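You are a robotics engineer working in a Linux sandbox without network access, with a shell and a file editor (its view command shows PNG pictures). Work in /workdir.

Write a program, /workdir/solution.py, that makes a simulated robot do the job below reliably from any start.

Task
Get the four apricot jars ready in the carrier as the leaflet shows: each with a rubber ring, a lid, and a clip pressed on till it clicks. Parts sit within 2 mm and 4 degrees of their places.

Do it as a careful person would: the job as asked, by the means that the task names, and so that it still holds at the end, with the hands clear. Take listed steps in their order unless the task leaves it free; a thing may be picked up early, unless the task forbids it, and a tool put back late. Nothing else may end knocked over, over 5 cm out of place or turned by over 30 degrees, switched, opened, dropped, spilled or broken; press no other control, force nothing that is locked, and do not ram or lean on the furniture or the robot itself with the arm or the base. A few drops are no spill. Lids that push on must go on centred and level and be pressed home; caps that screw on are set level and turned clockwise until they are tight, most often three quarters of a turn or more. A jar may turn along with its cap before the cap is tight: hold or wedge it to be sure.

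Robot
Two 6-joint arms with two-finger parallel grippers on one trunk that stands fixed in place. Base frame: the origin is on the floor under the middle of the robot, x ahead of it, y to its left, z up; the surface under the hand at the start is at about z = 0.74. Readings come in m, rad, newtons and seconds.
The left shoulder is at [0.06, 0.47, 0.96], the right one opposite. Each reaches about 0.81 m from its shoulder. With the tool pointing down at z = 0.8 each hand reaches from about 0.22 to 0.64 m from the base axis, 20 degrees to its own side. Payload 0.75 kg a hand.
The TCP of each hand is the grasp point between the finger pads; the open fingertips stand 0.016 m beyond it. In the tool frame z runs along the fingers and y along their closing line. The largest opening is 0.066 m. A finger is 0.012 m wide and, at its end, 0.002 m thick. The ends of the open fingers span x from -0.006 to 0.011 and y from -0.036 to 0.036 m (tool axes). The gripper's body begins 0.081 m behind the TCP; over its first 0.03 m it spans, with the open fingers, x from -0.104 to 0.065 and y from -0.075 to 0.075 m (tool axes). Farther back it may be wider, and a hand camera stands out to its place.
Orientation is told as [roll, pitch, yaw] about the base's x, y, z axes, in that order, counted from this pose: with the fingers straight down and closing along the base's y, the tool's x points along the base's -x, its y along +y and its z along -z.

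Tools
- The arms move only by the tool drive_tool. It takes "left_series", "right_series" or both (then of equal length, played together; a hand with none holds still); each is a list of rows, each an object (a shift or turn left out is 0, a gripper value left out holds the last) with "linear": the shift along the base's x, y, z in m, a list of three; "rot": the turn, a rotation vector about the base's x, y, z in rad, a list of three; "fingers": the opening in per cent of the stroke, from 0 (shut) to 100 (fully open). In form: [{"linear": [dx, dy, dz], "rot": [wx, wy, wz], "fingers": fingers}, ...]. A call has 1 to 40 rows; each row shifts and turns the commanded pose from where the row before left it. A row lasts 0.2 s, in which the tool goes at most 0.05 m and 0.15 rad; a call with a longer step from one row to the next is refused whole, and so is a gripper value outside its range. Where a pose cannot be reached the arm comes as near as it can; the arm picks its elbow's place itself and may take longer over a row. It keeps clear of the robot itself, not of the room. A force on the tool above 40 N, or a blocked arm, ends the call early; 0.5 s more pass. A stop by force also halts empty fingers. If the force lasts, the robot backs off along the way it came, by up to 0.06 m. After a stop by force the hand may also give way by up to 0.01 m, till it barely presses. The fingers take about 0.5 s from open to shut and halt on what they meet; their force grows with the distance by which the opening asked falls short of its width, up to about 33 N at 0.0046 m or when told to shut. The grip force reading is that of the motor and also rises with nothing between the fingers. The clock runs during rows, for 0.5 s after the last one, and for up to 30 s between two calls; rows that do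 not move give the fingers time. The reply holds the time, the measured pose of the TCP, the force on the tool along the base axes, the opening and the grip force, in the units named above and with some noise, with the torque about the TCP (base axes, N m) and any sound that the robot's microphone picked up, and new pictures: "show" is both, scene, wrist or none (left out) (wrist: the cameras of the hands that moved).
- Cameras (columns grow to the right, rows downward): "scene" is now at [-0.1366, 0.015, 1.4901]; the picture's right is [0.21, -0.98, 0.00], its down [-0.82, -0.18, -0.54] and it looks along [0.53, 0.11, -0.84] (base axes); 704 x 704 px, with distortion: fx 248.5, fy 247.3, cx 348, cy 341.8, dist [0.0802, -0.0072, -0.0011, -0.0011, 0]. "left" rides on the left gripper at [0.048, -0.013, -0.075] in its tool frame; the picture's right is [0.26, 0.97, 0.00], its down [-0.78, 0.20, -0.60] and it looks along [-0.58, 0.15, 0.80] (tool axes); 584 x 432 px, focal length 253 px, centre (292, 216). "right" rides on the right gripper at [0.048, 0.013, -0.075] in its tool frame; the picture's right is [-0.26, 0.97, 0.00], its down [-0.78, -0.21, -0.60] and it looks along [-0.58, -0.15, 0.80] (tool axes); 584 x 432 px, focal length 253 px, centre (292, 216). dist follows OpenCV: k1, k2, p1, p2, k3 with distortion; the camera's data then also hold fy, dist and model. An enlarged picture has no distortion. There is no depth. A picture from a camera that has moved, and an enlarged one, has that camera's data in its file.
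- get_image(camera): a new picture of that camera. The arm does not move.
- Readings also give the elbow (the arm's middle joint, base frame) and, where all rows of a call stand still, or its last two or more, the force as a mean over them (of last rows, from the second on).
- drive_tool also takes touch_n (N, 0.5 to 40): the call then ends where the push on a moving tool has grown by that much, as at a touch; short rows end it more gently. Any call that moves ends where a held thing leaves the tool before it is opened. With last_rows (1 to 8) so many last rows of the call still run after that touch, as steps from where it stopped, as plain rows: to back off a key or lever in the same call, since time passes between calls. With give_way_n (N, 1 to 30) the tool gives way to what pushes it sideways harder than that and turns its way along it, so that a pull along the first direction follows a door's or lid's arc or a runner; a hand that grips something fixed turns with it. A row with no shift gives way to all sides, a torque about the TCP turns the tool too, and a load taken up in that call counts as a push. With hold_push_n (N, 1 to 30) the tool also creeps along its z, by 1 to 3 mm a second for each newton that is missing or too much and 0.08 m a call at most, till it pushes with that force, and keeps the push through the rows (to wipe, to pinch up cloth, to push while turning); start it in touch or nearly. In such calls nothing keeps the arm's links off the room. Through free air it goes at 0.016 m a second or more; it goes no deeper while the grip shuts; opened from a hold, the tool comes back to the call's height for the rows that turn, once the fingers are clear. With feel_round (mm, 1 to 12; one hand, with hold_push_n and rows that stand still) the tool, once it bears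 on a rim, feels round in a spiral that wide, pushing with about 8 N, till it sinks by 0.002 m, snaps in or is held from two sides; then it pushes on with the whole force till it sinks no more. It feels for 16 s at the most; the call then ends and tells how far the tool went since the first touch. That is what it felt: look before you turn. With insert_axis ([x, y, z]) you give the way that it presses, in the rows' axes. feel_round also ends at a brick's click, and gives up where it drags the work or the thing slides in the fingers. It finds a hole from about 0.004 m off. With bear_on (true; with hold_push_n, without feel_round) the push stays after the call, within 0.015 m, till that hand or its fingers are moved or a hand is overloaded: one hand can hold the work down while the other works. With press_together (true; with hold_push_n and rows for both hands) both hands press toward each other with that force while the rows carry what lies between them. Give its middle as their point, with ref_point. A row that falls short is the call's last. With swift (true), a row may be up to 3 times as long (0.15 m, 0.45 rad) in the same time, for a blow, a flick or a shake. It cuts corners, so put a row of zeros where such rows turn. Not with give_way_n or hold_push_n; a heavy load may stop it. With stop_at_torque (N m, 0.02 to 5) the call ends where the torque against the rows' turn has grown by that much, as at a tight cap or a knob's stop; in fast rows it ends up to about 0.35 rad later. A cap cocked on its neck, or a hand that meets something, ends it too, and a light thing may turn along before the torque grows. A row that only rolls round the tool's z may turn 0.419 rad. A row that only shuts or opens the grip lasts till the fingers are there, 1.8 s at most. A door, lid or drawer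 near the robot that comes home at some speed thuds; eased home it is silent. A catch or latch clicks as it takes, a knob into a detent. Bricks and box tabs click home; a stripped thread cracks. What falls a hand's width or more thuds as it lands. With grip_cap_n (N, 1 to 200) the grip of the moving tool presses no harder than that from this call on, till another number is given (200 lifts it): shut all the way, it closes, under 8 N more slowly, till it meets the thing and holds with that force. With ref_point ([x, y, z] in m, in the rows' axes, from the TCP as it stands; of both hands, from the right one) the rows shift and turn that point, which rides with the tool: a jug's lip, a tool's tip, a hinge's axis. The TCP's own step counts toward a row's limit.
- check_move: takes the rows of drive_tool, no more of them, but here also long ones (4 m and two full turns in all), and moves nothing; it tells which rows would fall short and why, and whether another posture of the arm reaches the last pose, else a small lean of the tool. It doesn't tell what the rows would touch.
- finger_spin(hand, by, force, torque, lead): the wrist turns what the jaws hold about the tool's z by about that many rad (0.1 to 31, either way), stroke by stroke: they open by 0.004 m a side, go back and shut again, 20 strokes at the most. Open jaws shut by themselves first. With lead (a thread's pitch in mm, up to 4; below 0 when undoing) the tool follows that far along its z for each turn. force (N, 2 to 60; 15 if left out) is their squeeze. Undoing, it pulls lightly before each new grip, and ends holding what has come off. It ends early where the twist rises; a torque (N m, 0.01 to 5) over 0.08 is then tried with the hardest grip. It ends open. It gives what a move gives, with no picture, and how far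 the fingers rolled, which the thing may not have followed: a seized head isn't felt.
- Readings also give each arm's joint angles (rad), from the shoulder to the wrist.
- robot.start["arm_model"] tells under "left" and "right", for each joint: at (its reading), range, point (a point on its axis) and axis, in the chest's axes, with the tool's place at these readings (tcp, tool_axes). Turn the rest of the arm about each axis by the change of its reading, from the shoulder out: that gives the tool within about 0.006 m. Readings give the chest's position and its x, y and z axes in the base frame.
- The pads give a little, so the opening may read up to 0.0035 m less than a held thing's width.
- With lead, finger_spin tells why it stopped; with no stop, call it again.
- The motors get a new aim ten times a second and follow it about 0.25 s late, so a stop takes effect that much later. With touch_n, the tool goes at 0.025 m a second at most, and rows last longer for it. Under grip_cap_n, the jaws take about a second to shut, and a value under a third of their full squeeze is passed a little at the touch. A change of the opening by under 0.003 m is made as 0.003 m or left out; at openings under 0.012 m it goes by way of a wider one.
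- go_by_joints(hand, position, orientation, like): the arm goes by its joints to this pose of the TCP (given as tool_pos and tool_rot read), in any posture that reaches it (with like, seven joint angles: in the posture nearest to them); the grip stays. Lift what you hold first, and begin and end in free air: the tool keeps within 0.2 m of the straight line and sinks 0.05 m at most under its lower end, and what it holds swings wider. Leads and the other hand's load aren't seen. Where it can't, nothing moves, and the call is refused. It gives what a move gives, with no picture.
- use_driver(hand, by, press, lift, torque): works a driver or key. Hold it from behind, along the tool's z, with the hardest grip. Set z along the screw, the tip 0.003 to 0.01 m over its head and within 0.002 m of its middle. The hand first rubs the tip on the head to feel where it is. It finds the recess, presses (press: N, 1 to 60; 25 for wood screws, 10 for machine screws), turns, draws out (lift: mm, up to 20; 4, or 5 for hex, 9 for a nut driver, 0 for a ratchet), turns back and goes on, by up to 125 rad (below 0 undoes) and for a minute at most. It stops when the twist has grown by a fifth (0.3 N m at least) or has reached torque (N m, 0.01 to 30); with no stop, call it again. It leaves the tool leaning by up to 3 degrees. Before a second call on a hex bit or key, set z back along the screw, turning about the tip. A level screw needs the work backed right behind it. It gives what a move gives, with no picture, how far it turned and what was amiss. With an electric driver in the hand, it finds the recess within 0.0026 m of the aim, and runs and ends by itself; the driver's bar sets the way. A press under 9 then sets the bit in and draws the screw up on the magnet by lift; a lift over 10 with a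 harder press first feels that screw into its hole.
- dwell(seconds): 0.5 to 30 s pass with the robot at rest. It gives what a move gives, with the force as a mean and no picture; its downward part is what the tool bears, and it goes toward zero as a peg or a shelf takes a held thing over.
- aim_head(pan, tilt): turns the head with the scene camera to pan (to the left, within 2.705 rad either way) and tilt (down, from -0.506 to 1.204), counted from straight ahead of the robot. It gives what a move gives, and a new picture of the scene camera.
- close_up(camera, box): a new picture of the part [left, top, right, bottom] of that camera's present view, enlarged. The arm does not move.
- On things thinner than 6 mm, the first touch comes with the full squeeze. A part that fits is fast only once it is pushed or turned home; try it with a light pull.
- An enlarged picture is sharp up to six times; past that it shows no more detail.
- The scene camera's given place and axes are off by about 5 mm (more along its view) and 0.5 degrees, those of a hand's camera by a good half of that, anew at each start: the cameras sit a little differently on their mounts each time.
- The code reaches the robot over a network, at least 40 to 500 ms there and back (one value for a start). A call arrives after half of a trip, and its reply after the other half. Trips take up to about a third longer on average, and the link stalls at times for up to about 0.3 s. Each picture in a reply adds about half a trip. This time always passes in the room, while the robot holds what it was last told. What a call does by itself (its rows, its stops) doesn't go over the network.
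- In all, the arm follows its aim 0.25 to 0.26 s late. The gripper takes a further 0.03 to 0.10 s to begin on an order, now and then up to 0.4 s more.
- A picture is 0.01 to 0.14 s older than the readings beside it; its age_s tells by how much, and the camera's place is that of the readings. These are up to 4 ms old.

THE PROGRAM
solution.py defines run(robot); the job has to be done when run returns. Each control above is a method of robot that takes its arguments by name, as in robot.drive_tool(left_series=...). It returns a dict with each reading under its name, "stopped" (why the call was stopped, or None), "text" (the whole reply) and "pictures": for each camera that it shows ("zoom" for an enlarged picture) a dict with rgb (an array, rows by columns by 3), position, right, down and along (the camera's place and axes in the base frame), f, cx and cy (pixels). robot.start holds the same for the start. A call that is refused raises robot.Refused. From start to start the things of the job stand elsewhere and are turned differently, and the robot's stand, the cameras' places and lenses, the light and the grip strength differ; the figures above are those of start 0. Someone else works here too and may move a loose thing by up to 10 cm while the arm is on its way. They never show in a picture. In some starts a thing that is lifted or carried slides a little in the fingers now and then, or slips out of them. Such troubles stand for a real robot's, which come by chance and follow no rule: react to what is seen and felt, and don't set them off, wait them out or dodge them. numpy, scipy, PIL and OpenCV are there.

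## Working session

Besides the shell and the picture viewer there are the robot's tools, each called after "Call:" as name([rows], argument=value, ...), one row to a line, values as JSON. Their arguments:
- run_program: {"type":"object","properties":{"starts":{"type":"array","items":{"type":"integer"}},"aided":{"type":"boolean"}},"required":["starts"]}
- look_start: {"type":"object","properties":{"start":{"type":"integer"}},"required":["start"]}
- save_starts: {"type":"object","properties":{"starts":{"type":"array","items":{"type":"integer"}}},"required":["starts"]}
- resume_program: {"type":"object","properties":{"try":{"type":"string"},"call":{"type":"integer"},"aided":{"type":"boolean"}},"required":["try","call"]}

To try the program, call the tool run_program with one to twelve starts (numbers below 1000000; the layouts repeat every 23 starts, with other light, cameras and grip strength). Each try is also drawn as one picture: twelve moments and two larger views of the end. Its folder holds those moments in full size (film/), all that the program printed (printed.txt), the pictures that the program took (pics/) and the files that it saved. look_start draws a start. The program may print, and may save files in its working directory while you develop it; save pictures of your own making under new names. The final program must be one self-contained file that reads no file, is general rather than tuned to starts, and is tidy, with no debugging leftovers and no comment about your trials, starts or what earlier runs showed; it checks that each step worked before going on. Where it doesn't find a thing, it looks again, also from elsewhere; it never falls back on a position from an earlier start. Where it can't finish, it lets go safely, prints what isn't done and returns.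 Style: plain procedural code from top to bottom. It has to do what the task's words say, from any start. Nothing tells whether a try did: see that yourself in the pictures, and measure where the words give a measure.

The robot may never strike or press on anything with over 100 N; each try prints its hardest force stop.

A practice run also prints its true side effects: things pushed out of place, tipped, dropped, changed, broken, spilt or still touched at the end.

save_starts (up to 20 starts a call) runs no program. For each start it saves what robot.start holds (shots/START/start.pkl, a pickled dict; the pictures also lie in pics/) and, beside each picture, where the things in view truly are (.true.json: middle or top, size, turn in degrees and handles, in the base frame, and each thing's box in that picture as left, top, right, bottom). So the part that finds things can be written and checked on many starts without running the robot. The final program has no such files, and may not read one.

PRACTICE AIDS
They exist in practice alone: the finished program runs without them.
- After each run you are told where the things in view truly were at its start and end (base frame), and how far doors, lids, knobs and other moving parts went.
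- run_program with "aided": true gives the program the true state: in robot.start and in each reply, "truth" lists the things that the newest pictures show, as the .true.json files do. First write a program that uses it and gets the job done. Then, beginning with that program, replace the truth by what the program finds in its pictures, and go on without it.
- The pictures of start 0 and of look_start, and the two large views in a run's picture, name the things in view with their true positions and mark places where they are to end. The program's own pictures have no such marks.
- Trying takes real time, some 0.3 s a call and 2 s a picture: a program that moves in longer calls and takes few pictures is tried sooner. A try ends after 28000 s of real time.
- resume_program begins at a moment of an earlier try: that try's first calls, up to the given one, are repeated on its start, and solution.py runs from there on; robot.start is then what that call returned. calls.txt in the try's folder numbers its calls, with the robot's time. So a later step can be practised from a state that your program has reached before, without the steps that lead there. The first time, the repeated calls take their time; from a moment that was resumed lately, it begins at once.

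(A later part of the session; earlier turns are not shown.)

View /tmp/a.png

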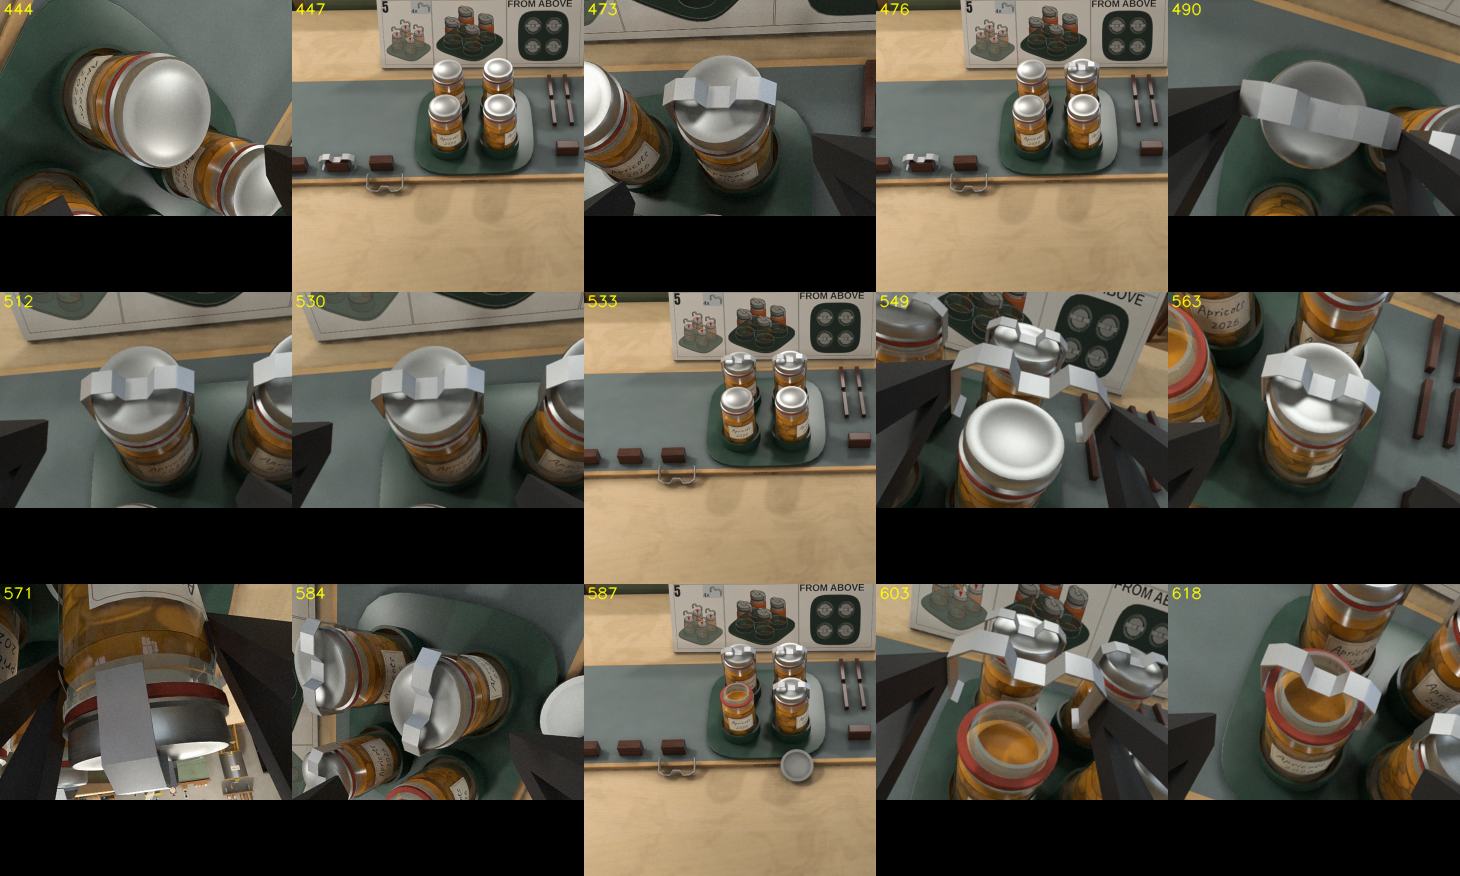

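```bash
cd /workdir; wc -l src/*.py dev/*.py; cat src/a_head.py src/b_arm.py src/c_motion.py
```

```text
    84 src/a_head.py
    79 src/b_arm.py
   139 src/c_motion.py
   302 src/d_pictures.py
   184 src/e_shapes.py
   273 src/f_scene.py
   164 src/g_travel.py
   146 src/h_plan.py
   422 src/i_work.py
   105 dev/base0.py
    14 dev/c1.py
    44 dev/c2.py
    21 dev/c3.py
    34 dev/c4.py
    15 dev/c5.py
    85 dev/devlog.py
    17 dev/dims.py
    21 dev/e1.py
    21 dev/e2.py
    10 dev/e3.py
    14 dev/e4.py
    33 dev/e5.py
    18 dev/e6.py
     6 dev/ed.py
   104 dev/edge0.py
     9 dev/full.py
    11 dev/jl.py
    23 dev/k1.py
    20 dev/kin0.py
    41 dev/lib.py
    24 dev/m1.py
    23 dev/mkdata.py
    13 dev/mont.py
    10 dev/pics.py
     9 dev/t1.py
    10 dev/t7.py
    18 dev/t8.py
    25 dev/tools.py
     7 dev/x1.py
    42 dev/x2.py
    46 dev/x3.py
    53 dev/x4.py
    33 dev/x5.py
    18 dev/x6.py
    10 dev/x7.py
     3 dev/y1.py
    17 dev/z1.py
    17 dev/z2.py
  2837 total
"""Gets four apricot jars ready in their carrier: jars, then rings, lids and clips.

The board under the carrier is found in the scene camera, and both arms are calibrated against it
with their own cameras. Each part is then found, measured from close by, carried (by way of the
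table where one grip cannot do it), set in its place and checked there.

Lengths are in metres and angles in radians. A pose is a 4 x 4 matrix, and most helpers take stacks
of poses. The dict `s` carries the robot and all that is known about the scene.
"""
import cv2
import numpy as np
from scipy.spatial.transform import Rotation

X, Y, Z = np.eye(3)
DEG = np.pi / 180
HANDS = ("left", "right")
cv2.setNumThreads(1)


# ---------------------------------------------------------------- geometry

def unit(v):
    return v / np.linalg.norm(v, axis=-1, keepdims=True)


def shift(x=0.0, y=0.0, z=0.0):
    x, y, z = np.broadcast_arrays(x, y, z)
    pose = np.tile(np.eye(4), x.shape + (1, 1))
    pose[..., :3, 3] = np.stack([x, y, z], -1)
    return pose


def spin(axis, angle):
    """The turn about coordinate axis 0, 1 or 2."""
    i, j = (axis + 1) % 3, (axis + 2) % 3
    pose = np.tile(np.eye(4), np.shape(angle) + (1, 1))
    pose[..., i, i] = pose[..., j, j] = np.cos(angle)
    pose[..., j, i] = np.sin(angle)
    pose[..., i, j] = -np.sin(angle)
    return pose


def pose_of(six):
    """The pose for a shift and a rotation vector."""
    pose = shift(*six[:3])
    pose[:3, :3] = Rotation.from_rotvec(six[3:]).as_matrix()
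    return pose


def nudged(pose, six):
    """The pose shifted, and turned about its own origin, along the outer axes."""
    out = pose.copy()
    out[:3, 3] += six[:3]
    out[:3, :3] = Rotation.from_rotvec(six[3:]).as_matrix() @ pose[:3, :3]
    return out


def gap(start, end):
    """The nudge that takes one pose to another."""
    return np.r_[end[:3, 3] - start[:3, 3], Rotation.from_matrix(end[:3, :3] @ start[:3, :3].T).as_rotvec()]


def apart(pose, other, lever=0.03):
    """How far two poses are from each other, counting a turn by what it does to a lever."""
    return np.linalg.norm(gap(pose, other) * np.repeat([1, lever], 3))


def inv(pose):
    return np.linalg.inv(pose)


def carry(pose, points):
    return points @ np.swapaxes(pose[..., :3, :3], -1, -2) + pose[..., None, :3, 3]


def grid(*axes):
    """Every combination of the values, as one flat array for each axis."""
    return [a.ravel() for a in np.meshgrid(*axes, indexing="ij")]


def jacobian(function, x, step=1e-5):
    value = function(x)
    return value, np.stack([(function(x + step * e) - value) / step for e in np.eye(len(x))], -1)


# ---------------------------------------------------------------- the arms

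SHOULDER = {"left": np.array([0.06, 0.47, 0.96]), "right": np.array([0.06, -0.47, 0.96])}
JOINT_SIGNS = {"left": np.array([-1, 1, 1, -1, 1, -1]), "right": np.ones(6)}
UPPER_ARM, ELBOW_OFFSET, FOREARM, HAND_LENGTH, LONGEST_SPAN = 0.3, 0.05955, 0.3, 0.1997, 0.6025
JOINT_LOW = np.array([-2.0, -1.5, 0.42, -2.8, 0.28, -2.95])
JOINT_HIGH = np.array([2.0, 1.2, 2.75, 2.8, 1.95, 2.95])
DOWN = spin(1, np.pi)
STROKE = 0.066

# An arm's errors: joint offsets, the camera's mount and the arm's foot, with their likely sizes.
ERROR_SIZES = np.r_[[0.02] * 3, [0.04] * 3, [0.003] * 3, [0.005] * 3, [0.01] * 3, [0.012] * 3]


def links(hand, q):
    """Poses of the forearm (at the elbow) and of the tool for joint angles q."""
    q = np.moveaxis(q, -1, 0)
    upper = shift(*SHOULDER[hand]) @ spin(2, q[0]) @ spin(1, q[1])
    fore = upper @ shift(ELBOW_OFFSET, 0, UPPER_ARM) @ spin(1, q[2] - np.pi / 2)
    wrist = fore @ shift(FOREARM) @ spin(0, q[3]) @ spin(1, q[4]) @ spin(0, q[5])
    return fore, wrist @ shift(HAND_LENGTH) @ spin(1, np.pi / 2)


def solve_joints(hand, tool):
    """Joint angles, elbow up and wrist bent forward, that put the tool at a pose, or as near as they can."""
    wrist = tool[..., :3, 3] - HAND_LENGTH * tool[..., :3, 2] - SHOULDER[hand]
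    upper, span = np.hypot(ELBOW_OFFSET, UPPER_ARM), np.linalg.norm(wrist, axis=-1)
    waist, rise = np.arctan2(wrist[..., 1], wrist[..., 0]), np.arcsin(wrist[..., 2] / span)
    span = np.minimum(span, LONGEST_SPAN)
    rise = rise + np.arccos(np.clip((upper ** 2 + span ** 2 - FOREARM ** 2) / (2 * upper * span), -1, 1))
    bend = np.arccos(np.clip((span ** 2 - upper ** 2 - FOREARM ** 2) / (2 * upper * FOREARM), -1, 1))
    shoulder = np.arctan2(UPPER_ARM, ELBOW_OFFSET) - rise
    m = spin(1, rise - bend) @ spin(2, -waist) @ tool @ spin(1, -np.pi / 2)
    return np.stack([waist, shoulder, bend - rise - shoulder + np.pi / 2, np.arctan2(m[..., 1, 0], -m[..., 2, 0]),
                     np.arccos(np.clip(m[..., 0, 0], -1, 1)), np.arctan2(m[..., 0, 1], m[..., 0, 2])], -1)


def joint_room(q):
    """How far the nearest joint is from the end of its useful range; negative outside."""
    return np.minimum(q - JOINT_LOW, JOINT_HIGH - q).min(-1)


def foot(hand, errors):
    return shift(*SHOULDER[hand]) @ pose_of(errors[12:]) @ shift(*-SHOULDER[hand])


def tool_at(arm, q, errors=None):
    """Where the tool truly is when the motors read q."""
    errors = arm["errors"] if errors is None else errors
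    return foot(arm["hand"], errors) @ links(arm["hand"], q + errors[:6])[1]


def joints_for(arm, tool):
    """What the motors must read for the tool to be truly at a pose."""
    return solve_joints(arm["hand"], inv(foot(arm["hand"], arm["errors"])) @ tool) - arm["errors"][:6]


def mount(arm, errors=None):
    """The camera's true pose in the tool's frame."""
    return nudged(arm["mount"], (arm["errors"] if errors is None else errors)[6:12])


def leaning(point, azimuth, tilt, roll=0.0):
    """Tool poses at a point, with the fingers leaning from straight down toward an azimuth."""
    return shift(*point) @ spin(2, azimuth) @ spin(1, -tilt) @ DOWN @ spin(2, roll)


def bearing(hand, point):
    return np.arctan2(point[1] - SHOULDER[hand][1], point[0] - SHOULDER[hand][0])


def new_arm(start, hand):
    model = start["arm_model"][hand]
    tool = shift(*(np.array(model["tcp"]) + [0, 0, SHOULDER[hand][2]]))
    tool[:3, :3] = Rotation.from_matrix(np.transpose(model["tool_axes"])).as_matrix()
    return {"hand": hand, "mount": inv(tool) @ stated_pose(start["pictures"][hand]), "errors": np.zeros(18),
            "doubt": 0.03, "load": None, "lost": True, "trim": np.zeros(6), "push": 0.0, "push_at": np.zeros(3)}


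# ---------------------------------------------------------------- motion
#
# The joints give under the arm's weight and stick by friction, so every move aims off for both. What
# is still missed goes into the arm's trim.

SAG = np.array([0, 0.039, 0.027, 0.09, 0.06, 0])
STICK = np.array([0.0024, 0, 0.0055, 0.002, 0.003, 0.002])
STICK_BY_LOAD = np.array([0, 0.03, 0, 0, 0, 0])
STIFFNESS = np.array([75, 270, 210, 45, 110, 10])
LEAST_STEP = np.array([0.0005, 0.0005, 0.001, 0.002, 0.002, 0.004])


class Mishap(Exception):
    """A step did not go as planned."""


def command(s, name, **arguments):
    """Calls the robot and takes its readings over."""
    try:
        reply = getattr(s["robot"], name)(**arguments)
    except s["robot"].Refused as refusal:
        raise Mishap("%s was refused: %s" % (name, refusal))
    take_readings(s, reply)
    s["heard"] += reply.get("heard") or ""
    return reply


def take_readings(s, reply):
    """The joint readings are coarse, so they are sharpened with the reading of the tool's place."""
    for hand in HANDS:
        if hand + "_tool_pos" in reply:
            q = np.delete(reply[hand + "_joint angles"], 2) * JOINT_SIGNS[hand]
            place, slope = jacobian(lambda x: links(hand, x)[1][:3, 3], q)
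            miss = np.array(reply[hand + "_tool_pos"]) - place
            s[hand].update(q=q + slope.T @ np.linalg.solve(slope @ slope.T + 0.03 * np.eye(3), miss),
                           opening=reply[hand + "_opening"], force=np.array(reply[hand + "_wrist_force"]))


def tool_now(arm):
    return tool_at(arm, arm["q"])


def resting_aim(arm, q):
    """The aim at which the joints rest at q with no help from friction, and how far friction holds them."""
    tools = links(arm["hand"], q + np.vstack([np.zeros(6), 1e-5 * np.eye(6)]))[1]
    heights = carry(tools, np.array([[-0.04, 0, -0.11], arm["push_at"]]))[..., 2]
    own, outer = (heights[0] - heights[1:]).T / 1e-5
    return q - SAG * own + arm["push"] * outer / STIFFNESS + arm["trim"], STICK + STICK_BY_LOAD * np.abs(own)


def rows_along(hand, aims, pace):
    """Rows that take the commanded pose through joint aims, on straight lines in joint space."""
    rows = []
    for start, end in zip(aims, aims[1:]):
        count = max(1, int(np.ceil(np.abs(end - start).max() / (0.16 * pace))))
        while True:
            poses = links(hand, np.linspace(start, end, count + 1))[1]
            steps = np.array([gap(a, b) for a, b in zip(poses, poses[1:])])
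            over = max(np.linalg.norm(steps[:, :3], axis=1).max() / (0.045 * pace),
                       np.linalg.norm(steps[:, 3:], axis=1).max() / (0.145 * min(1, 1.5 * pace)))
            if over <= 1:
                break
            count = int(np.ceil(count * over))
        rows += [{"linear": step[:3].tolist(), "rot": step[3:].tolist()} for step in steps]
    return rows


def drive(s, arm, aims, pace=1.0, fingers=None):
    """Sends joint aims as rows. After a stop or a shortfall the commanded pose is unsure."""
    rows = rows_along(arm["hand"], [arm["aim"], *aims], pace)
    if fingers is not None:
        rows[0]["fingers"] = float(np.clip(100 * fingers / STROKE, 0, 100))
    arm["aim"] = aims[-1]
    for first in range(0, len(rows), 40):
        reply = command(s, "drive_tool", **{arm["hand"] + "_series": rows[first:first + 40]})
        arm["lost"] |= bool(reply["stopped"]) or "out of reach" in reply["text"]
        if reply["stopped"]:
            arm["aim"] = arm["q"]
            raise Mishap(reply["stopped"])


def regain_aim(s, arm):
    """Makes the commanded pose known again, by giving the arm's place in free air as a goal."""
    aim = resting_aim(arm, arm["q"])[0]
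    tool = links(arm["hand"], aim)[1]
    command(s, "go_by_joints", hand=arm["hand"], position=tool[:3, 3].tolist(),
            orientation=Rotation.from_matrix((tool @ DOWN)[:3, :3]).as_euler("xyz").tolist(),
            like=np.insert(aim * JOINT_SIGNS[arm["hand"]], 2, 0).tolist())
    arm.update(aim=aim, lost=False)


def move(s, arm, path, pace=1.0, fingers=None):
    """Moves through joint readings. The aim is eased back at the end, so that the arm does not creep."""
    aims, before = [], arm["q"]
    for q in path:
        rest, stick = resting_aim(arm, q)
        aims.append(rest + stick * np.clip((q - before) / LEAST_STEP, -1, 1))
        before = q
    drive(s, arm, aims + [aims[-1], rest], pace, fingers)
    arm["trim"] = np.clip(arm["trim"] + 0.35 * np.clip(path[-1] - arm["q"], -0.01, 0.01), -0.03, 0.03)


def glide(s, arm, tool):
    """Moves the tool slowly to a pose, on a straight line."""
    start = tool_now(arm)
    way = gap(start, tool)
    count = int(max(np.linalg.norm(way[:3]) / 0.014, np.linalg.norm(way[3:]) / 0.1)) + 1
    move(s, arm, joints_for(arm, np.array([nudged(start, way * k / count) for k in range(1, count + 1)])), 0.4)


def land(s, arm, tool, point, across, upright):
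    """Brings the hand down to a pose; True once a point of the tool's frame is near enough to its place.

    Every move ends a little differently, so the hand hops up and comes down again until it has hit the place.
    """
    glide(s, arm, tool)
    over, goal = joints_for(arm, shift(0, 0, [0.004, 0]) @ tool)
    for leeway in np.linspace(1, 2.5, 13):
        miss = carry(tool_now(arm), point)[0] - carry(tool, point)[0]
        if np.hypot(*miss[:2]) < leeway * across and abs(miss[2]) < leeway * upright:
            note("landed", round((leeway - 1) * 8), mm(miss), quiet=leeway < 1.6)
            return True
        if miss[2] > 0.007:
            break
        move(s, arm, [over, over, goal], 0.4)
    note("NOT LANDED", mm(miss), last(arm))
    return False


def bear_down(s, arm, q, force):
    """Holds a posture while pressing down with a force, or bearing one where it is negative."""
    arm["push"] = force
    drive(s, arm, [resting_aim(arm, q)[0]] * 2, 0.2)


def set_fingers(s, arm, opening):
    rows = [{"fingers": float(np.clip(100 * opening / STROKE, 0, 100))}, {"linear": [0, 0, 0]}]
    command(s, "drive_tool", **{arm["hand"] + "_series": rows})
```

```bash
cd /workdir; cat src/g_travel.py src/h_plan.py
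```

```text
# ---------------------------------------------------------------- getting about

def swept_body(arm, opening=None):
    """Points on the hand and on what it holds, in the tool's frame."""
    body = hand_body(arm["opening"] if opening is None else opening)
    if arm["load"] is None:
        return body
    held = KINDS[arm["load"]["kind"]]["body"]
    return np.vstack([body, carry(arm["hold"], held[::1 + len(held) // 250])])


def in_the_clear(arm, relief, tools, body):
    return clearance(relief, tools, body)[:, -1] > 0.008 + arm["doubt"]


def raised(arm, q, height, pull):
    """The joints for a tool pose that lies higher, and nearer to the shoulder by a share of that."""
    tool = tool_at(arm, q)
    toward = unit((SHOULDER[arm["hand"]] - tool[:3, 3]) * [1, 1, 0])
    return np.clip(joints_for(arm, shift(*height * (Z + pull * toward)) @ tool), JOINT_LOW - 0.02, JOINT_HIGH + 0.02)


def travel(s, arm, goal, opening=None):
    """Goes to a posture on the lowest clear way: up, across and down."""
    relief, body = relief_of(s, arm["load"]), swept_body(arm, opening)

    def clear(start, end):
        tools = tool_at(arm, np.linspace(start, end, int(np.abs(end - start).max() / 0.025) + 2))
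        floors = np.minimum(*clearance(relief, tools[[0, -1]], body)[:, -1]) - 0.002
        return (clearance(relief, tools, body)[:, -1] > min(floors, 0.008 + arm["doubt"])).all()

    def rungs(q):
        higher = [(height, raised(arm, q, height, pull)) for height in (0.03, 0.06, 0.1, 0.15, 0.21) for pull in (0.4, 0)]
        return [(0, q)] + [(height, up) for height, up in higher if clear(q, up) and in_the_clear(arm, relief, tool_at(arm, up[None]), body)]

    ways = [(a + b, up, down) for ups in [rungs(arm["q"])] for b, down in rungs(goal) for a, up in ups]
    for _, up, down in sorted(ways, key=lambda way: way[0]):
        if clear(up, down):
            corners = [q for q, end in ((up, arm["q"]), (down, goal)) if q is not end]
            return move(s, arm, [q for q in corners for _ in range(2)] + [goal], fingers=opening)
    raise Mishap("no clear way for the %s arm" % arm["hand"])


def way_out(tool):
    """The direction along the pads that is nearest to straight up."""
    return unit(Z - tool[2, 1] * tool[:3, 1])


def lifted(tool, height):
    return shift(*np.multiply.outer(way_out(tool), height)) @ tool


def clear_above(s, arm, tool, opening=None):
    """The lowest pose over a tool pose from which the arm can travel."""
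    tools = lifted(tool, np.arange(0, 0.2, 0.008))
    return tools[in_the_clear(arm, relief_of(s, arm["load"]), tools, swept_body(arm, opening)).argmax()]


def approach(s, arm, tool, opening=None):
    travel(s, arm, joints_for(arm, clear_above(s, arm, tool, opening)), opening)
    glide(s, arm, tool)


def withdraw(s, arm):
    tool = clear_above(s, arm, tool_now(arm))
    if not np.allclose(tool, tool_now(arm)):
        glide(s, arm, tool)


def park_joints(hand):
    side = np.sign(SHOULDER[hand][1])
    return solve_joints(hand, leaning([0.26, 0.53 * side, 1.08], 0.3 * side, 0.15))


def park(s, arm):
    if np.abs(arm["q"] - park_joints(arm["hand"])).max() > 0.1:
        withdraw(s, arm)
        travel(s, arm, park_joints(arm["hand"]))
    if arm["lost"]:
        regain_aim(s, arm)
        move(s, arm, [park_joints(arm["hand"])])


def posture_costs(q):
    """Infinite where a joint is out of range, and high where the arm is stretched or the wrist is awkward."""
    strain = np.maximum(0, [8 * (q[..., 1] - 1.08), 2 * (0.9 - q[..., 2]), np.abs(q[..., 3]) - 1.2, 2 * (0.6 - q[..., 4]), np.abs(q[..., 5]) - 2.4])
    return np.where(joint_room(q) > 0, (strain ** 2).sum(0), np.inf)


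def looking_postures(s, arm, points, distances, spare):
    """Postures in the clear from which the hand's camera sees one of some points, above its fingers.

    Gives their joints, and the direction of sight for each.
    """
    which, swing, tilt, roll, distance = grid(range(len(points)), np.arange(-75, 76, 25) * DEG, np.arange(-15, 76, 15) * DEG,
                                              np.arange(0, 360, 30) * DEG, distances)
    targets = points[which]
    tools = leaning(targets.T, bearing(arm["hand"], targets.T) + swing, tilt, roll)
    gaze = (tools @ arm["mount"])[:, :3, :3] @ unit(np.array([0, -0.4, 1]))
    tools[:, :3, 3] -= gaze * distance[:, None] + tools[:, :3, :3] @ arm["mount"][:3, 3]
    q = joints_for(arm, tools)
    good = np.flatnonzero((joint_room(q) > 0.05) & (gaze[:, 2] < -0.55) & (np.abs(q[:, 3]) < 1.8))
    good = good[clearance(relief_of(s), tools[good], hand_body(STROKE))[:, -1] > spare + arm["doubt"]]
    return q[good], gaze[good]


# ---------------------------------------------------------------- calibrating the arms

def sight_board(s, view, board, reaches):
    """The board's pose in the frame of a hand's camera, with its weights; None if unclear."""
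    spread = np.array([0.01] * 3 + [0.1] * 3)
    board, information, share, hits = fit_pose([view], board_shape, board, spread, reaches, s["board"])
    if share < 0.35 or hits < 80:
        return None
    covariance = 3 * np.linalg.inv(information + np.diag(spread ** -2))
    weights = np.linalg.cholesky(np.linalg.inv(covariance + np.diag([0.0002 ** 2] * 3 + [0.0005 ** 2] * 3))).T
    return {"q": view["q"], "board": inv(view["pose"]) @ board, "weights": weights}


def fit_errors(s, arm, sightings):
    """Fits the arm's errors to its sightings of the board; gives each sighting's misfit."""
    q = np.array([sighting["q"] for sighting in sightings])

    def misfits(errors):
        cameras = tool_at(arm, q, errors) @ mount(arm, errors)
        return np.concatenate([sighting["weights"] @ gap(s["board"], camera @ sighting["board"])
                               for sighting, camera in zip(sightings, cameras)])

    for width in (30, 10, 4, 2, 2):
        miss, slope = jacobian(misfits, arm["errors"])
        sizes = np.sqrt((miss.reshape(-1, 6) ** 2).mean(1))
        weight = np.repeat(1 / (1 + (sizes / max(width, np.median(sizes))) ** 2) ** 2, 6)
        arm["errors"] = arm["errors"] - np.linalg.solve(
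            slope.T @ (weight[:, None] * slope) + np.diag(ERROR_SIZES ** -2),
            slope.T @ (weight * miss) + arm["errors"] / ERROR_SIZES ** 2)
    return sizes


def calibrate(s, arm, count):
    """Looks at the board from postures as unlike each other as may be, and fits the arm's errors to what is seen."""
    side = np.sign(SHOULDER[arm["hand"]][1])
    q, gaze = looking_postures(s, arm, carry(s["board"], np.array([[-0.03, side * y, 0] for y in (0, 0.1, 0.2)])), (0.22, 0.28), 0.02)
    q = q[gaze[:, 2] < -0.65]
    scaled, chosen = q * [3, 2, 2, 1.5, 1.5, 0.8], [np.abs(q - np.median(q, axis=0)).sum(1).argmin()]
    while len(chosen) < count:
        chosen.append(np.linalg.norm(scaled[:, None] - scaled[chosen], axis=2).min(1).argmax())
    views, sightings = [], []
    for posture in sorted(q[chosen], key=lambda posture: posture[5]):
        travel(s, arm, posture)
        view = hand_view(s, arm)
        board = search_pose(view, board_shape, s["board"], view["pose"][:3, 3], np.array([0.002] * 3 + [0.055] * 3), (5, 3, 2), 2000, 200)
        sightings.append(sight_board(s, view, board, (5, 4, 3, 2, 1.5)))
        views.append(dict(view, maps={}))
    for reaches in ((3, 2, 1.5), (1.5, 1.5), None):
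        sightings = [sighting for sighting in sightings if sighting]
        if len(sightings) < 5:
            return False
        sizes = fit_errors(s, arm, sightings)
        sightings = reaches and [sight_board(s, screened(s, dict(view, pose=tool_at(arm, view["q"]) @ mount(arm))), s["board"], reaches)
                                 for view in views]
    note("calibrated", arm["hand"], len(sizes), np.round(np.sort(sizes)[[len(sizes) // 2, -2, -1]], 1))
    return (sizes < 3).sum() >= 8


# ---------------------------------------------------------------- choosing grips
#
# A grip is the tool's pose in a part's frame. It comes in as many versions as the part has turns about its
# axis that change nothing. A part that no grip takes from where it lies to its seat goes by way of the table.

PAD = np.array([0.0035, 0, 0.009])
TIP_CORNERS = np.array([[FINGER[0, 1], 0, FINGER[0, 0]], [FINGER[0, 2], 0, FINGER[0, 0]]])
RING_WALL = np.array([0, -(RING_INNER + RING_OUTER) / 2, 0])
NARROW = 0.016
HOP_COST = 3.0


def new_grip(tool, cost, opening=STROKE, seats=True):
    return {"tool": tool, "cost": cost, "opening": opening, "seats": seats}


def pad_grip(point, azimuth, tilt):
    return leaning(point, azimuth, tilt) @ shift(*-PAD)


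def tip_grip(point, tilt, roll=0.0):
    """A grip with the lowest corner of the fingertips at the height of a point, and about over it."""
    tool = leaning(point, 0, tilt, roll)
    corners = carry(tool, TIP_CORNERS)
    low, lead = corners[corners[:, 2].argmin()], 0.6 * min(1, abs(tilt) / (30 * DEG))
    return shift(point[0] - lead * low[0] - (1 - lead) * corners[:, 0].mean(), 0, point[2] - low[2]) @ tool


def clip_grip(point, tilt):
    """A grip with the pads across the clip's length, and with the fingertips short of its far rim."""
    tool, side = pad_grip(point, np.pi / 2, tilt), np.sign(np.sin(tilt))
    beyond = (side * carry(tool, TIP_CORNERS)[:, 1]).max() - CLIP_HALF_WIDTH + 0.0008
    return shift(0, -side * max(0, beyond) * (abs(np.sin(tilt)) > 0.4), 0) @ tool


ALL_ROUND = np.r_[-165:181:15, 38, 52, 128, 142, -38, -52, -128, -142] * DEG
LEANS = np.array([-38, -28, -15, 0, 12, 22, 30, 37, 43, 48, 53]) * DEG
GRIPS = {
    "jar": [new_grip(pad_grip(height * Z, 0, tilt), cost) for height, cost in ((0.06, 0), (0.045, 0.3), (0.026, 1))
            for tilt in ALL_ROUND],
    "ring": [new_grip(tip_grip(RING_WALL - (RING_HALF - 0.0003) * Z, tilt * np.cos(roll), roll), 0, NARROW)
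             for tilt in LEANS for roll in (0, np.pi)],
    "lid": [new_grip(tip_grip(0.0025 * Z, tilt), 0) for tilt in LEANS],
    "clip": [new_grip(clip_grip(-0.006 * Z, tilt), 0) for tilt in ALL_ROUND]
    + [new_grip(clip_grip([x, 0, -0.010], side * tilt * DEG), 2.5, NARROW, False)
       for x in (-0.03, 0.03) for side in (-1, 1) for tilt in (75, 90, 105)],
}
SPINS = {"jar": turns(24), "ring": turns(24), "lid": turns(24), "clip": turns(2)}

# How a part lies when it is put on the table in between.
STOPOVER_LIES = {"jar": np.vstack([turns(1), turns(12) @ ON_SIDE]), "ring": turns(1), "lid": turns(1), 
                 "clip": np.vstack([turns(18) @ ON_SIDE, turns(3, np.pi) @ UPSIDE_DOWN])}


def ring_over(height, forward):
    """A ring over its seat, with its wall at a height over the lip, and its far side dipped."""
    return shift(0, forward, JAR_HEIGHT - FLANGE_TOP + height) @ shift(*RING_WALL) @ spin(0, -8 * DEG) @ shift(*-RING_WALL)


# Where each kind of part sits over its jar's foot, and the poses, counted from there, by which it goes on.
SEATS = {"jar": 0.0, "ring": FLANGE_TOP + RING_HALF, "lid": FLANGE_TOP + 0.004, "clip": 0.1035}
WAYS_ON = {"jar": shift(0, 0, [0.032, 0.008, 0.001]),
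           "ring": np.array([ring_over(0.016, 0.002), ring_over(0.008, 0.001), ring_over(0.003, -0.0003)]),
           "lid": shift(0, 0, [0.02, 0.009, 0.001]),
           "clip": shift(0, 0, [0.031, 0.013, 0.002])}


def levelled(kind, pose):
    """A round part's pose, turned about its axis until its x axis is level."""
    return pose if kind == "clip" or abs(pose[2, 2]) > 0.9999 else pose @ spin(2, np.arctan2(-pose[2, 0], pose[2, 1]))


def tool_costs(arm, relief, tools, opening):
    """What speaks against each tool pose: the arm's posture, the hand's lean and the want of room."""
    costs = np.full(len(tools), np.inf)
    at = np.flatnonzero((tools[:, 2, 2] < -0.25) & (np.abs(tools[:, 2, 1]) < 0.5))
    if len(at):
        costs[at] = (posture_costs(joints_for(arm, tools[at])) + (1 + tools[at, 2, 2]) ** 2 * 3 + 8 * tools[at, 2, 1] ** 2
                     + np.where(joint_room(joints_for(arm, shift(0, 0, 0.035) @ tools[at])) > 0, 0, np.inf))
        at = at[np.isfinite(costs[at])]
    if len(at):
        costs[at] += np.where(clearance(relief, tools[at], hand_body(opening)) > -0.0012, 0, [np.inf, 2.5, 0.6]).sum(1)
    return costs


def grip_costs(s, relief, kind, pose, way=np.eye(4)):
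    """The cost of each version of each grip for each arm, on a part at a pose."""
    grips = GRIPS[kind]
    tools = (levelled(kind, pose) @ SPINS[kind] @ way)[None] @ np.array([grip["tool"] for grip in grips])[:, None]
    costs = np.full((len(HANDS), *tools.shape[:2]), np.inf)
    for opening in {grip["opening"] for grip in grips}:
        same = [grip["opening"] == opening for grip in grips]
        for k, hand in enumerate(HANDS):
            costs[k, same] = tool_costs(s[hand], relief, tools[same].reshape(-1, 4, 4), opening).reshape(-1, tools.shape[1])
    overhang = np.linalg.norm((carry(tools, PAD[None]) - carry(pose, KINDS[kind]["centre"]))[..., 0, :2], axis=-1)
    return costs + 30 * KINDS[kind]["weight"] * overhang + np.array([grip["cost"] for grip in grips])[:, None] / 2


def stopovers(s, relief, kind, held=None):
    """Poses on free parts of the table in which a part can be put down, or else just as it is held."""
    model, table = KINDS[kind], s["board"][2, 3] + TABLE
    patch = np.multiply.outer((0, 0.025, 0.045), spokes(16))
    spots = [spot for spot in s["spots"] if relief[cells_of(spot + patch)].max() < table + 0.001]
    lies = STOPOVER_LIES[kind] if held is None else np.vstack([STOPOVER_LIES[kind], turns(12) @ shift(*-held[:3, 3]) @ held])
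    lies = lies @ shift(*-model["centre"])
    lies = shift(0, 0, -carry(lies, model["body"])[..., 2].min(1)) @ lies
    return [shift(*spot) @ lie for spot in spots[:6] for lie in lies]


def seat_pose(s, kind, pocket):
    """Where a part is to sit. A ring goes by its jar alone; a lid or a clip also heeds the middle of the pocket."""
    place, jar = carry(s["board"], POCKETS[pocket])[0], seated(s, "jar", pocket)
    if kind != "jar":
        place[:2] += (1 if kind == "ring" else 0.7) * (jar["pose"][:2, 3] - place[:2])
    return shift(*place + SEATS[kind] * Z - s["board"][:3, 3]) @ s["board"] @ spin(2, np.pi / 2)


def seated(s, kind, pocket):
    return next((thing for thing in s["things"] if thing["kind"] == kind and thing["pocket"] == pocket), None)


def plan_hop(s, things, pocket):
    """The first move of the cheapest way to bring one of some things of a kind to its seat; None if there is no way."""
    kind, relief = things[0]["kind"], relief_of(s, things[0] if len(things) == 1 else None)
    goals = [seat_pose(s, kind, pocket)]
    ends = grip_costs(s, relief, kind, goals[0], WAYS_ON[kind][-1]).min(2)[None]
    ends[..., [not grip["seats"] for grip in GRIPS[kind]]] = np.inf
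    starts = np.array([grip_costs(s, relief_of(s, thing), kind, thing["pose"]) + thing["failed"] for thing in things])
    onward = np.zeros(1)
    if (starts.min(3) + ends).min() > HOP_COST + 1:
        goals += stopovers(s, relief, kind)
        ends = np.concatenate([ends, *[grip_costs(s, relief, kind, goal).min(2)[None] for goal in goals[1:]]])
        hops = (ends[:, None] + ends[None]).min((2, 3)) + HOP_COST
        onward = np.r_[0, np.full(len(goals) - 1, np.inf)]
        for _ in range(3):
            onward = np.minimum(onward, (hops + onward).min(1))
    totals = starts.min(3)[:, None] + ends + onward[:, None, None]
    thing, goal, hand, grip = np.unravel_index(totals.argmin(), totals.shape)
    if np.isinf(totals.min()):
        return None
    version = starts[thing, hand, grip].argmin()
    tool = levelled(kind, things[thing]["pose"]) @ SPINS[kind][version] @ GRIPS[kind][grip]["tool"]
    return {"thing": things[thing], "arm": s[HANDS[hand]], "grip": GRIPS[kind][grip], "tool": tool, "goal": goals[goal],
            "pocket": pocket if goal == 0 else None, "choice": (hand, grip, version), "cost": totals.min()}
```

```bash
cd /workdir; sed -n 1,215p src/i_work.py
```

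```text
# ---------------------------------------------------------------- measuring from close by

def look_at(s, arm, point, size, subject=None, then=None):
    """A close view from a hand's camera of what lies within a distance of a point."""
    q, gaze = looking_postures(s, arm, point[None], 0.075 + 2 * size + np.array([0, 0.04, 0.09]), 0.01)
    if not len(q):
        raise Mishap("the %s arm cannot look there" % arm["hand"])
    eyes = (tool_at(arm, q) @ mount(arm))[:, :3, 3]
    marks = point + 0.6 * min(size, 0.04) * spokes(6)
    rays = marks[:, None] + np.linspace(0.2, 1, 14)[:, None] * (eyes[:, None, None] - marks[:, None])
    blocked = (rays[..., 2] < relief_of(s, subject)[cells_of(rays)][..., 0]).any(2).mean(1)
    costs = (posture_costs(q) + 8 * blocked + 25 * (gaze[:, 2] + 0.87) ** 2 + 10 * np.linalg.norm(eyes - point, axis=1)
             + 0.15 * np.abs(q - (arm["q"] if then is None else then)).sum(1))
    travel(s, arm, q[costs.argmin()], STROKE)
    return hand_view(s, arm, around(point, size + 0.012))


def measured(view, kind, guesses, slack):
    """The pose near one of some guesses that suits a view best, and its merit.

    A round part that seems to lie nearly level is taken as level, unless that suits the view less well.
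    """
    pose = max((refined(view, kind, guess, slack) for guess in guesses), key=lambda pose: merit(view, kind, pose))
    best, axis = merit(view, kind, pose), pose[:3, 2]
    true_axis = unit(axis * ([0, 0, 1] if abs(axis[2]) > 0.7 else [1, 1, 0]))
    if kind != "clip" and axis @ true_axis > np.cos(6 * DEG):
        level = nudged(pose, np.r_[0, 0, 0, np.cross(axis, true_axis)])
        level = fit_pose([view], KINDS[kind]["shape"], level, [0.003] * 3 + [1e-4, 1e-4, 0.05], (5, 3, 2, 1.5, 1.5))[0]
        if merit(view, kind, level) > best - 0.04:
            return level, max(best, merit(view, kind, level))
    return pose, best


def remeasure(s, view, thing, widely):
    """Measures a thing in a close view, also trying other ways to lie if asked; False if it is not there."""
    kind, view, guesses = thing["kind"], screened(s, view, thing), [thing["pose"]]
    if widely:
        cell = max(2, round(0.0013 * pixels_per_metre(view, centre_of(thing))))
        others = sweep(view, kind, body_of(thing)[:, 2].min(), around(centre_of(thing), 0.014), cell)
        guesses += [pose for pose in others if overlap(thing, {"kind": kind, "pose": pose})][:6]
    pose, quality = measured(view, kind, guesses, 1.5 if widely else 1)
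    note("see", kind, "%.2f" % quality, "moved", mm(centre_of(dict(thing, pose=pose)) - centre_of(thing)), vs(s, dict(thing, pose=pose)), shot(view, kind, pose))
    if quality > 0.42:
        thing["pose"] = pose
    return quality > 0.42


def measure_hold(s, arm, view):
    """Measures how the hand holds its load; False if the view does not show it."""
    kind, guess = arm["load"]["kind"], view["tool"] @ arm["hold"]
    pose = max((refined(view, kind, guess, slack) for slack in (0.7, 2, 4)), key=lambda pose: merit(view, kind, pose))
    note("hold", kind, "%.2f" % merit(view, kind, pose), mm(gap(arm["hold"], inv(view["tool"]) @ pose)), vs(s, dict(arm["load"], pose=pose)), shot(view, kind, pose))
    if merit(view, kind, pose) < 0.38:
        return False
    arm["hold"], arm["load"]["pose"] = inv(view["tool"]) @ pose, pose
    return True


def potted_jar_shape(eye):
    outline = jar_shape(eye)
    return outline[outline[:, 2] > POCKET_DEPTH + 0.008]


def shift_stack(s, pocket, step):
    for thing in s["things"]:
        if thing["pocket"] == pocket:
            thing["pose"] = shift(*step[:2]) @ thing["pose"]


def follow_stack(s, view, pocket):
    """Measures where a jar stands in its pocket, by its lid if it has one, as far as the view shows it."""
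    part = seated(s, "lid", pocket) or seated(s, "jar", pocket)
    shape = lid_shape if part["kind"] == "lid" else potted_jar_shape
    view, spread = screened(s, view, part), np.array([0.0015, 0.0015, 0.0003, 1e-3, 1e-3, 1e-4])
    cell = max(2, round(0.001 * pixels_per_metre(view, centre_of(part))))
    pose = search_pose(view, shape, part["pose"], centre_of(part), spread, (cell, (cell + 1) // 2, 1))
    pose, _, share, hits = fit_pose([view], shape, pose, spread, (3, 2, 1.5), part["pose"])
    note("base", part["kind"], "%.2f" % share, hits, mm(pose[:3, 3] - part["pose"][:3, 3]), vs(s, dict(part, pose=pose)), shot(view, "base " + part["kind"], pose))
    if share > 0.45 and hits >= 30:
        shift_stack(s, pocket, pose[:3, 3] - part["pose"][:3, 3])


def search_around(s, kind):
    """Looks over the table with the hands' cameras until a missing part of a kind is found."""
    x, y = grid((-0.2, -0.07, 0.06, 0.19), np.arange(-0.4, 0.5, 0.16))
    points = carry(s["board"], np.c_[x, y, 0 * x])
    for point in sorted(points, key=lambda point: np.linalg.norm(point - s["last seen"])):
        arm = s["left" if point[1] > 0 else "right"]
        use_only(s, arm)
        view = look_at(s, arm, point, 0.11)
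        view = hiding(view, [carry(s["leaflet"], LEAFLET_CORNERS)] + [body_of(thing)[::9] for thing in s["things"]])
        known = len(s["things"])
        discover(s, view, kind, around(point, 0.13), 3)
        if len(s["things"]) > known:
            return


def use_only(s, arm):
    for hand in HANDS:
        if s[hand] is not arm:
            park(s, s[hand])


# ---------------------------------------------------------------- taking and setting down

def gripping(arm):
    """Whether the opening fits the load. A clip's leg is too thin to tell."""
    kind = arm["load"]["kind"]
    if kind == "clip" and arm["release"] == NARROW:
        return arm["opening"] < 0.003
    return -0.0045 < arm["opening"] - KINDS[kind]["width"] < 0.004


def hover_over(plan):
    """The planned tool pose, lifted until the fingertips are just above the thing."""
    tips = carry(plan["tool"], hand_body(plan["grip"]["opening"])[:16])
    return lifted(plan["tool"], body_of(plan["thing"])[:, 2].max() + 0.005 - tips[:, 2].min())


def grasp(s, plan):
    """Comes down around a thing and shuts the fingers on it."""
    arm, thing, grip = plan["arm"], plan["thing"], plan["grip"]
    model, hold = KINDS[thing["kind"]], inv(grip["tool"])
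    thing["failed"][plan["choice"]] += 2
    depth = 0.0005 if thing["kind"] == "ring" else 0
    if not (land(s, arm, hover_over(plan), PAD, 0.001, 0.002) and land(s, arm, lifted(plan["tool"], -depth), PAD, 0.0008, 0.0011)):
        raise Mishap("the fingers do not come down around the " + thing["kind"])
    set_fingers(s, arm, 0)
    note("shut", last(arm), mm(gap(plan["tool"], tool_now(arm))))
    arm.update(load=thing, hold=hold, origin=thing["pose"], release=grip["opening"], push=-model["weight"],
               push_at=carry(hold, model["centre"])[0])
    if not gripping(arm):
        let_go(s, arm)
        raise Mishap("the fingers missed the " + thing["kind"])


def let_go(s, arm):
    bear_down(s, arm, arm["q"], 0)
    set_fingers(s, arm, arm["release"])
    arm["load"] = None
    withdraw(s, arm)


def pick(s, plan):
    """Makes sure that a thing is still there, takes it with the planned grip and lifts it clear."""
    arm, thing = plan["arm"], plan["thing"]
    relative = inv(thing["pose"]) @ plan["tool"]
    approach(s, arm, hover_over(plan), plan["grip"]["opening"])
    if not remeasure(s, hand_view(s, arm, around(centre_of(thing), KINDS[thing["kind"]]["size"] + 0.004)), thing, False):
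        raise Mishap("the %s is no longer there" % thing["kind"])
    if apart(plan["tool"], thing["pose"] @ relative) > 0.006:
        raise Mishap("the %s has moved" % thing["kind"])
    grasp(s, dict(plan, tool=thing["pose"] @ relative))
    withdraw(s, arm)


def way_down(s, arm, relief, goal, pocket):
    """The best poses by which the load can come to a goal, and what speaks against them."""
    kind = arm["load"]["kind"]
    versions = (levelled(kind, goal) @ SPINS[kind])[:, None]
    ways = shift(0, 0, [0.02, 0.008, 0.001]) @ versions if pocket is None else versions @ WAYS_ON[kind]
    costs = tool_costs(arm, relief, shift(0, 0, 0.002) @ ways[:, -1] @ inv(arm["hold"]), arm["release"])
    return ways[costs.argmin()], costs.min()


def line_up(s, arm, goal, pocket):
    """Carries the load over its goal, measures both there, and gives the tool's poses on the way down."""
    thing, relief = arm["load"], relief_of(s, arm["load"])
    model, on_jar = KINDS[thing["kind"]], pocket is not None and thing["kind"] != "jar"
    for _ in range(3):
        way, cost = way_down(s, arm, relief, goal, pocket)
        if np.isinf(cost):
            raise Mishap("the %s cannot be set down there as it is held" % thing["kind"])
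        approach(s, arm, way[0] @ inv(arm["hold"]))
        points = [around(carry(way[0], model["centre"])[0], model["size"] + 0.004)] + [around(goal[:3, 3], 0.038)] * on_jar
        hold, view = arm["hold"], hand_view(s, arm, np.vstack(points))
        if not (gripping(arm) and measure_hold(s, arm, view)):
            raise Mishap("the %s is not seen in the hand" % thing["kind"])
        if apart(hold, arm["hold"]) < 0.006:
            break
    if on_jar:
        follow_stack(s, hiding(view, [body_of(thing)[::9]] * (thing["kind"] != "ring")), pocket)
        way = shift(*seat_pose(s, thing["kind"], pocket)[:3, 3] - goal[:3, 3]) @ way
    tools = way @ inv(arm["hold"])
    tools[-1, 2, 3] += np.clip(0.001 - clearance(relief, tools[-1:], hand_body(arm["release"]))[0, 0], 0, 0.004)
    return tools


def deliver(s, arm, goal, pocket):
    """Sets the load down at a goal: its seat in a pocket, or a place on the table."""
    thing, tools = arm["load"], line_up(s, arm, goal, pocket)
    snaps = pocket is not None and thing["kind"] == "clip"
    steps = tools[:-1] if snaps else tools
    for count, tool in enumerate(steps, 1):
        across, upright = (0.0005, 0.001) if count == len(steps) and pocket is not None else (0.001, 0.002)
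        if not land(s, arm, tool, arm["hold"][:3, 3], across, upright):
            raise Mishap("the %s does not go into its place" % thing["kind"])
    note("at goal", mm(carry(tool_now(arm), arm["hold"][:3, 3])[0] - carry(tool, arm["hold"][:3, 3])[0]), last(arm))
    thing.update(pose=goal.copy(), failed=0 * thing["failed"])
    s["heard"] = ""
    if snaps:
        press_home(s, arm, tools[-1], arm["hold"][:3, 3], 26)
    let_go(s, arm)


def press_home(s, arm, tool, point, most):
    """Presses down with a point of the tool's frame, harder and harder, until a clip clicks."""
    arm["push_at"] = point
    try:
        glide(s, arm, tool)
        for force in (3, *range(6, most + 1, 4)):
            if "snap" not in s["heard"]:
                bear_down(s, arm, joints_for(arm, shift(0, 0, -0.001) @ tool), force)
```

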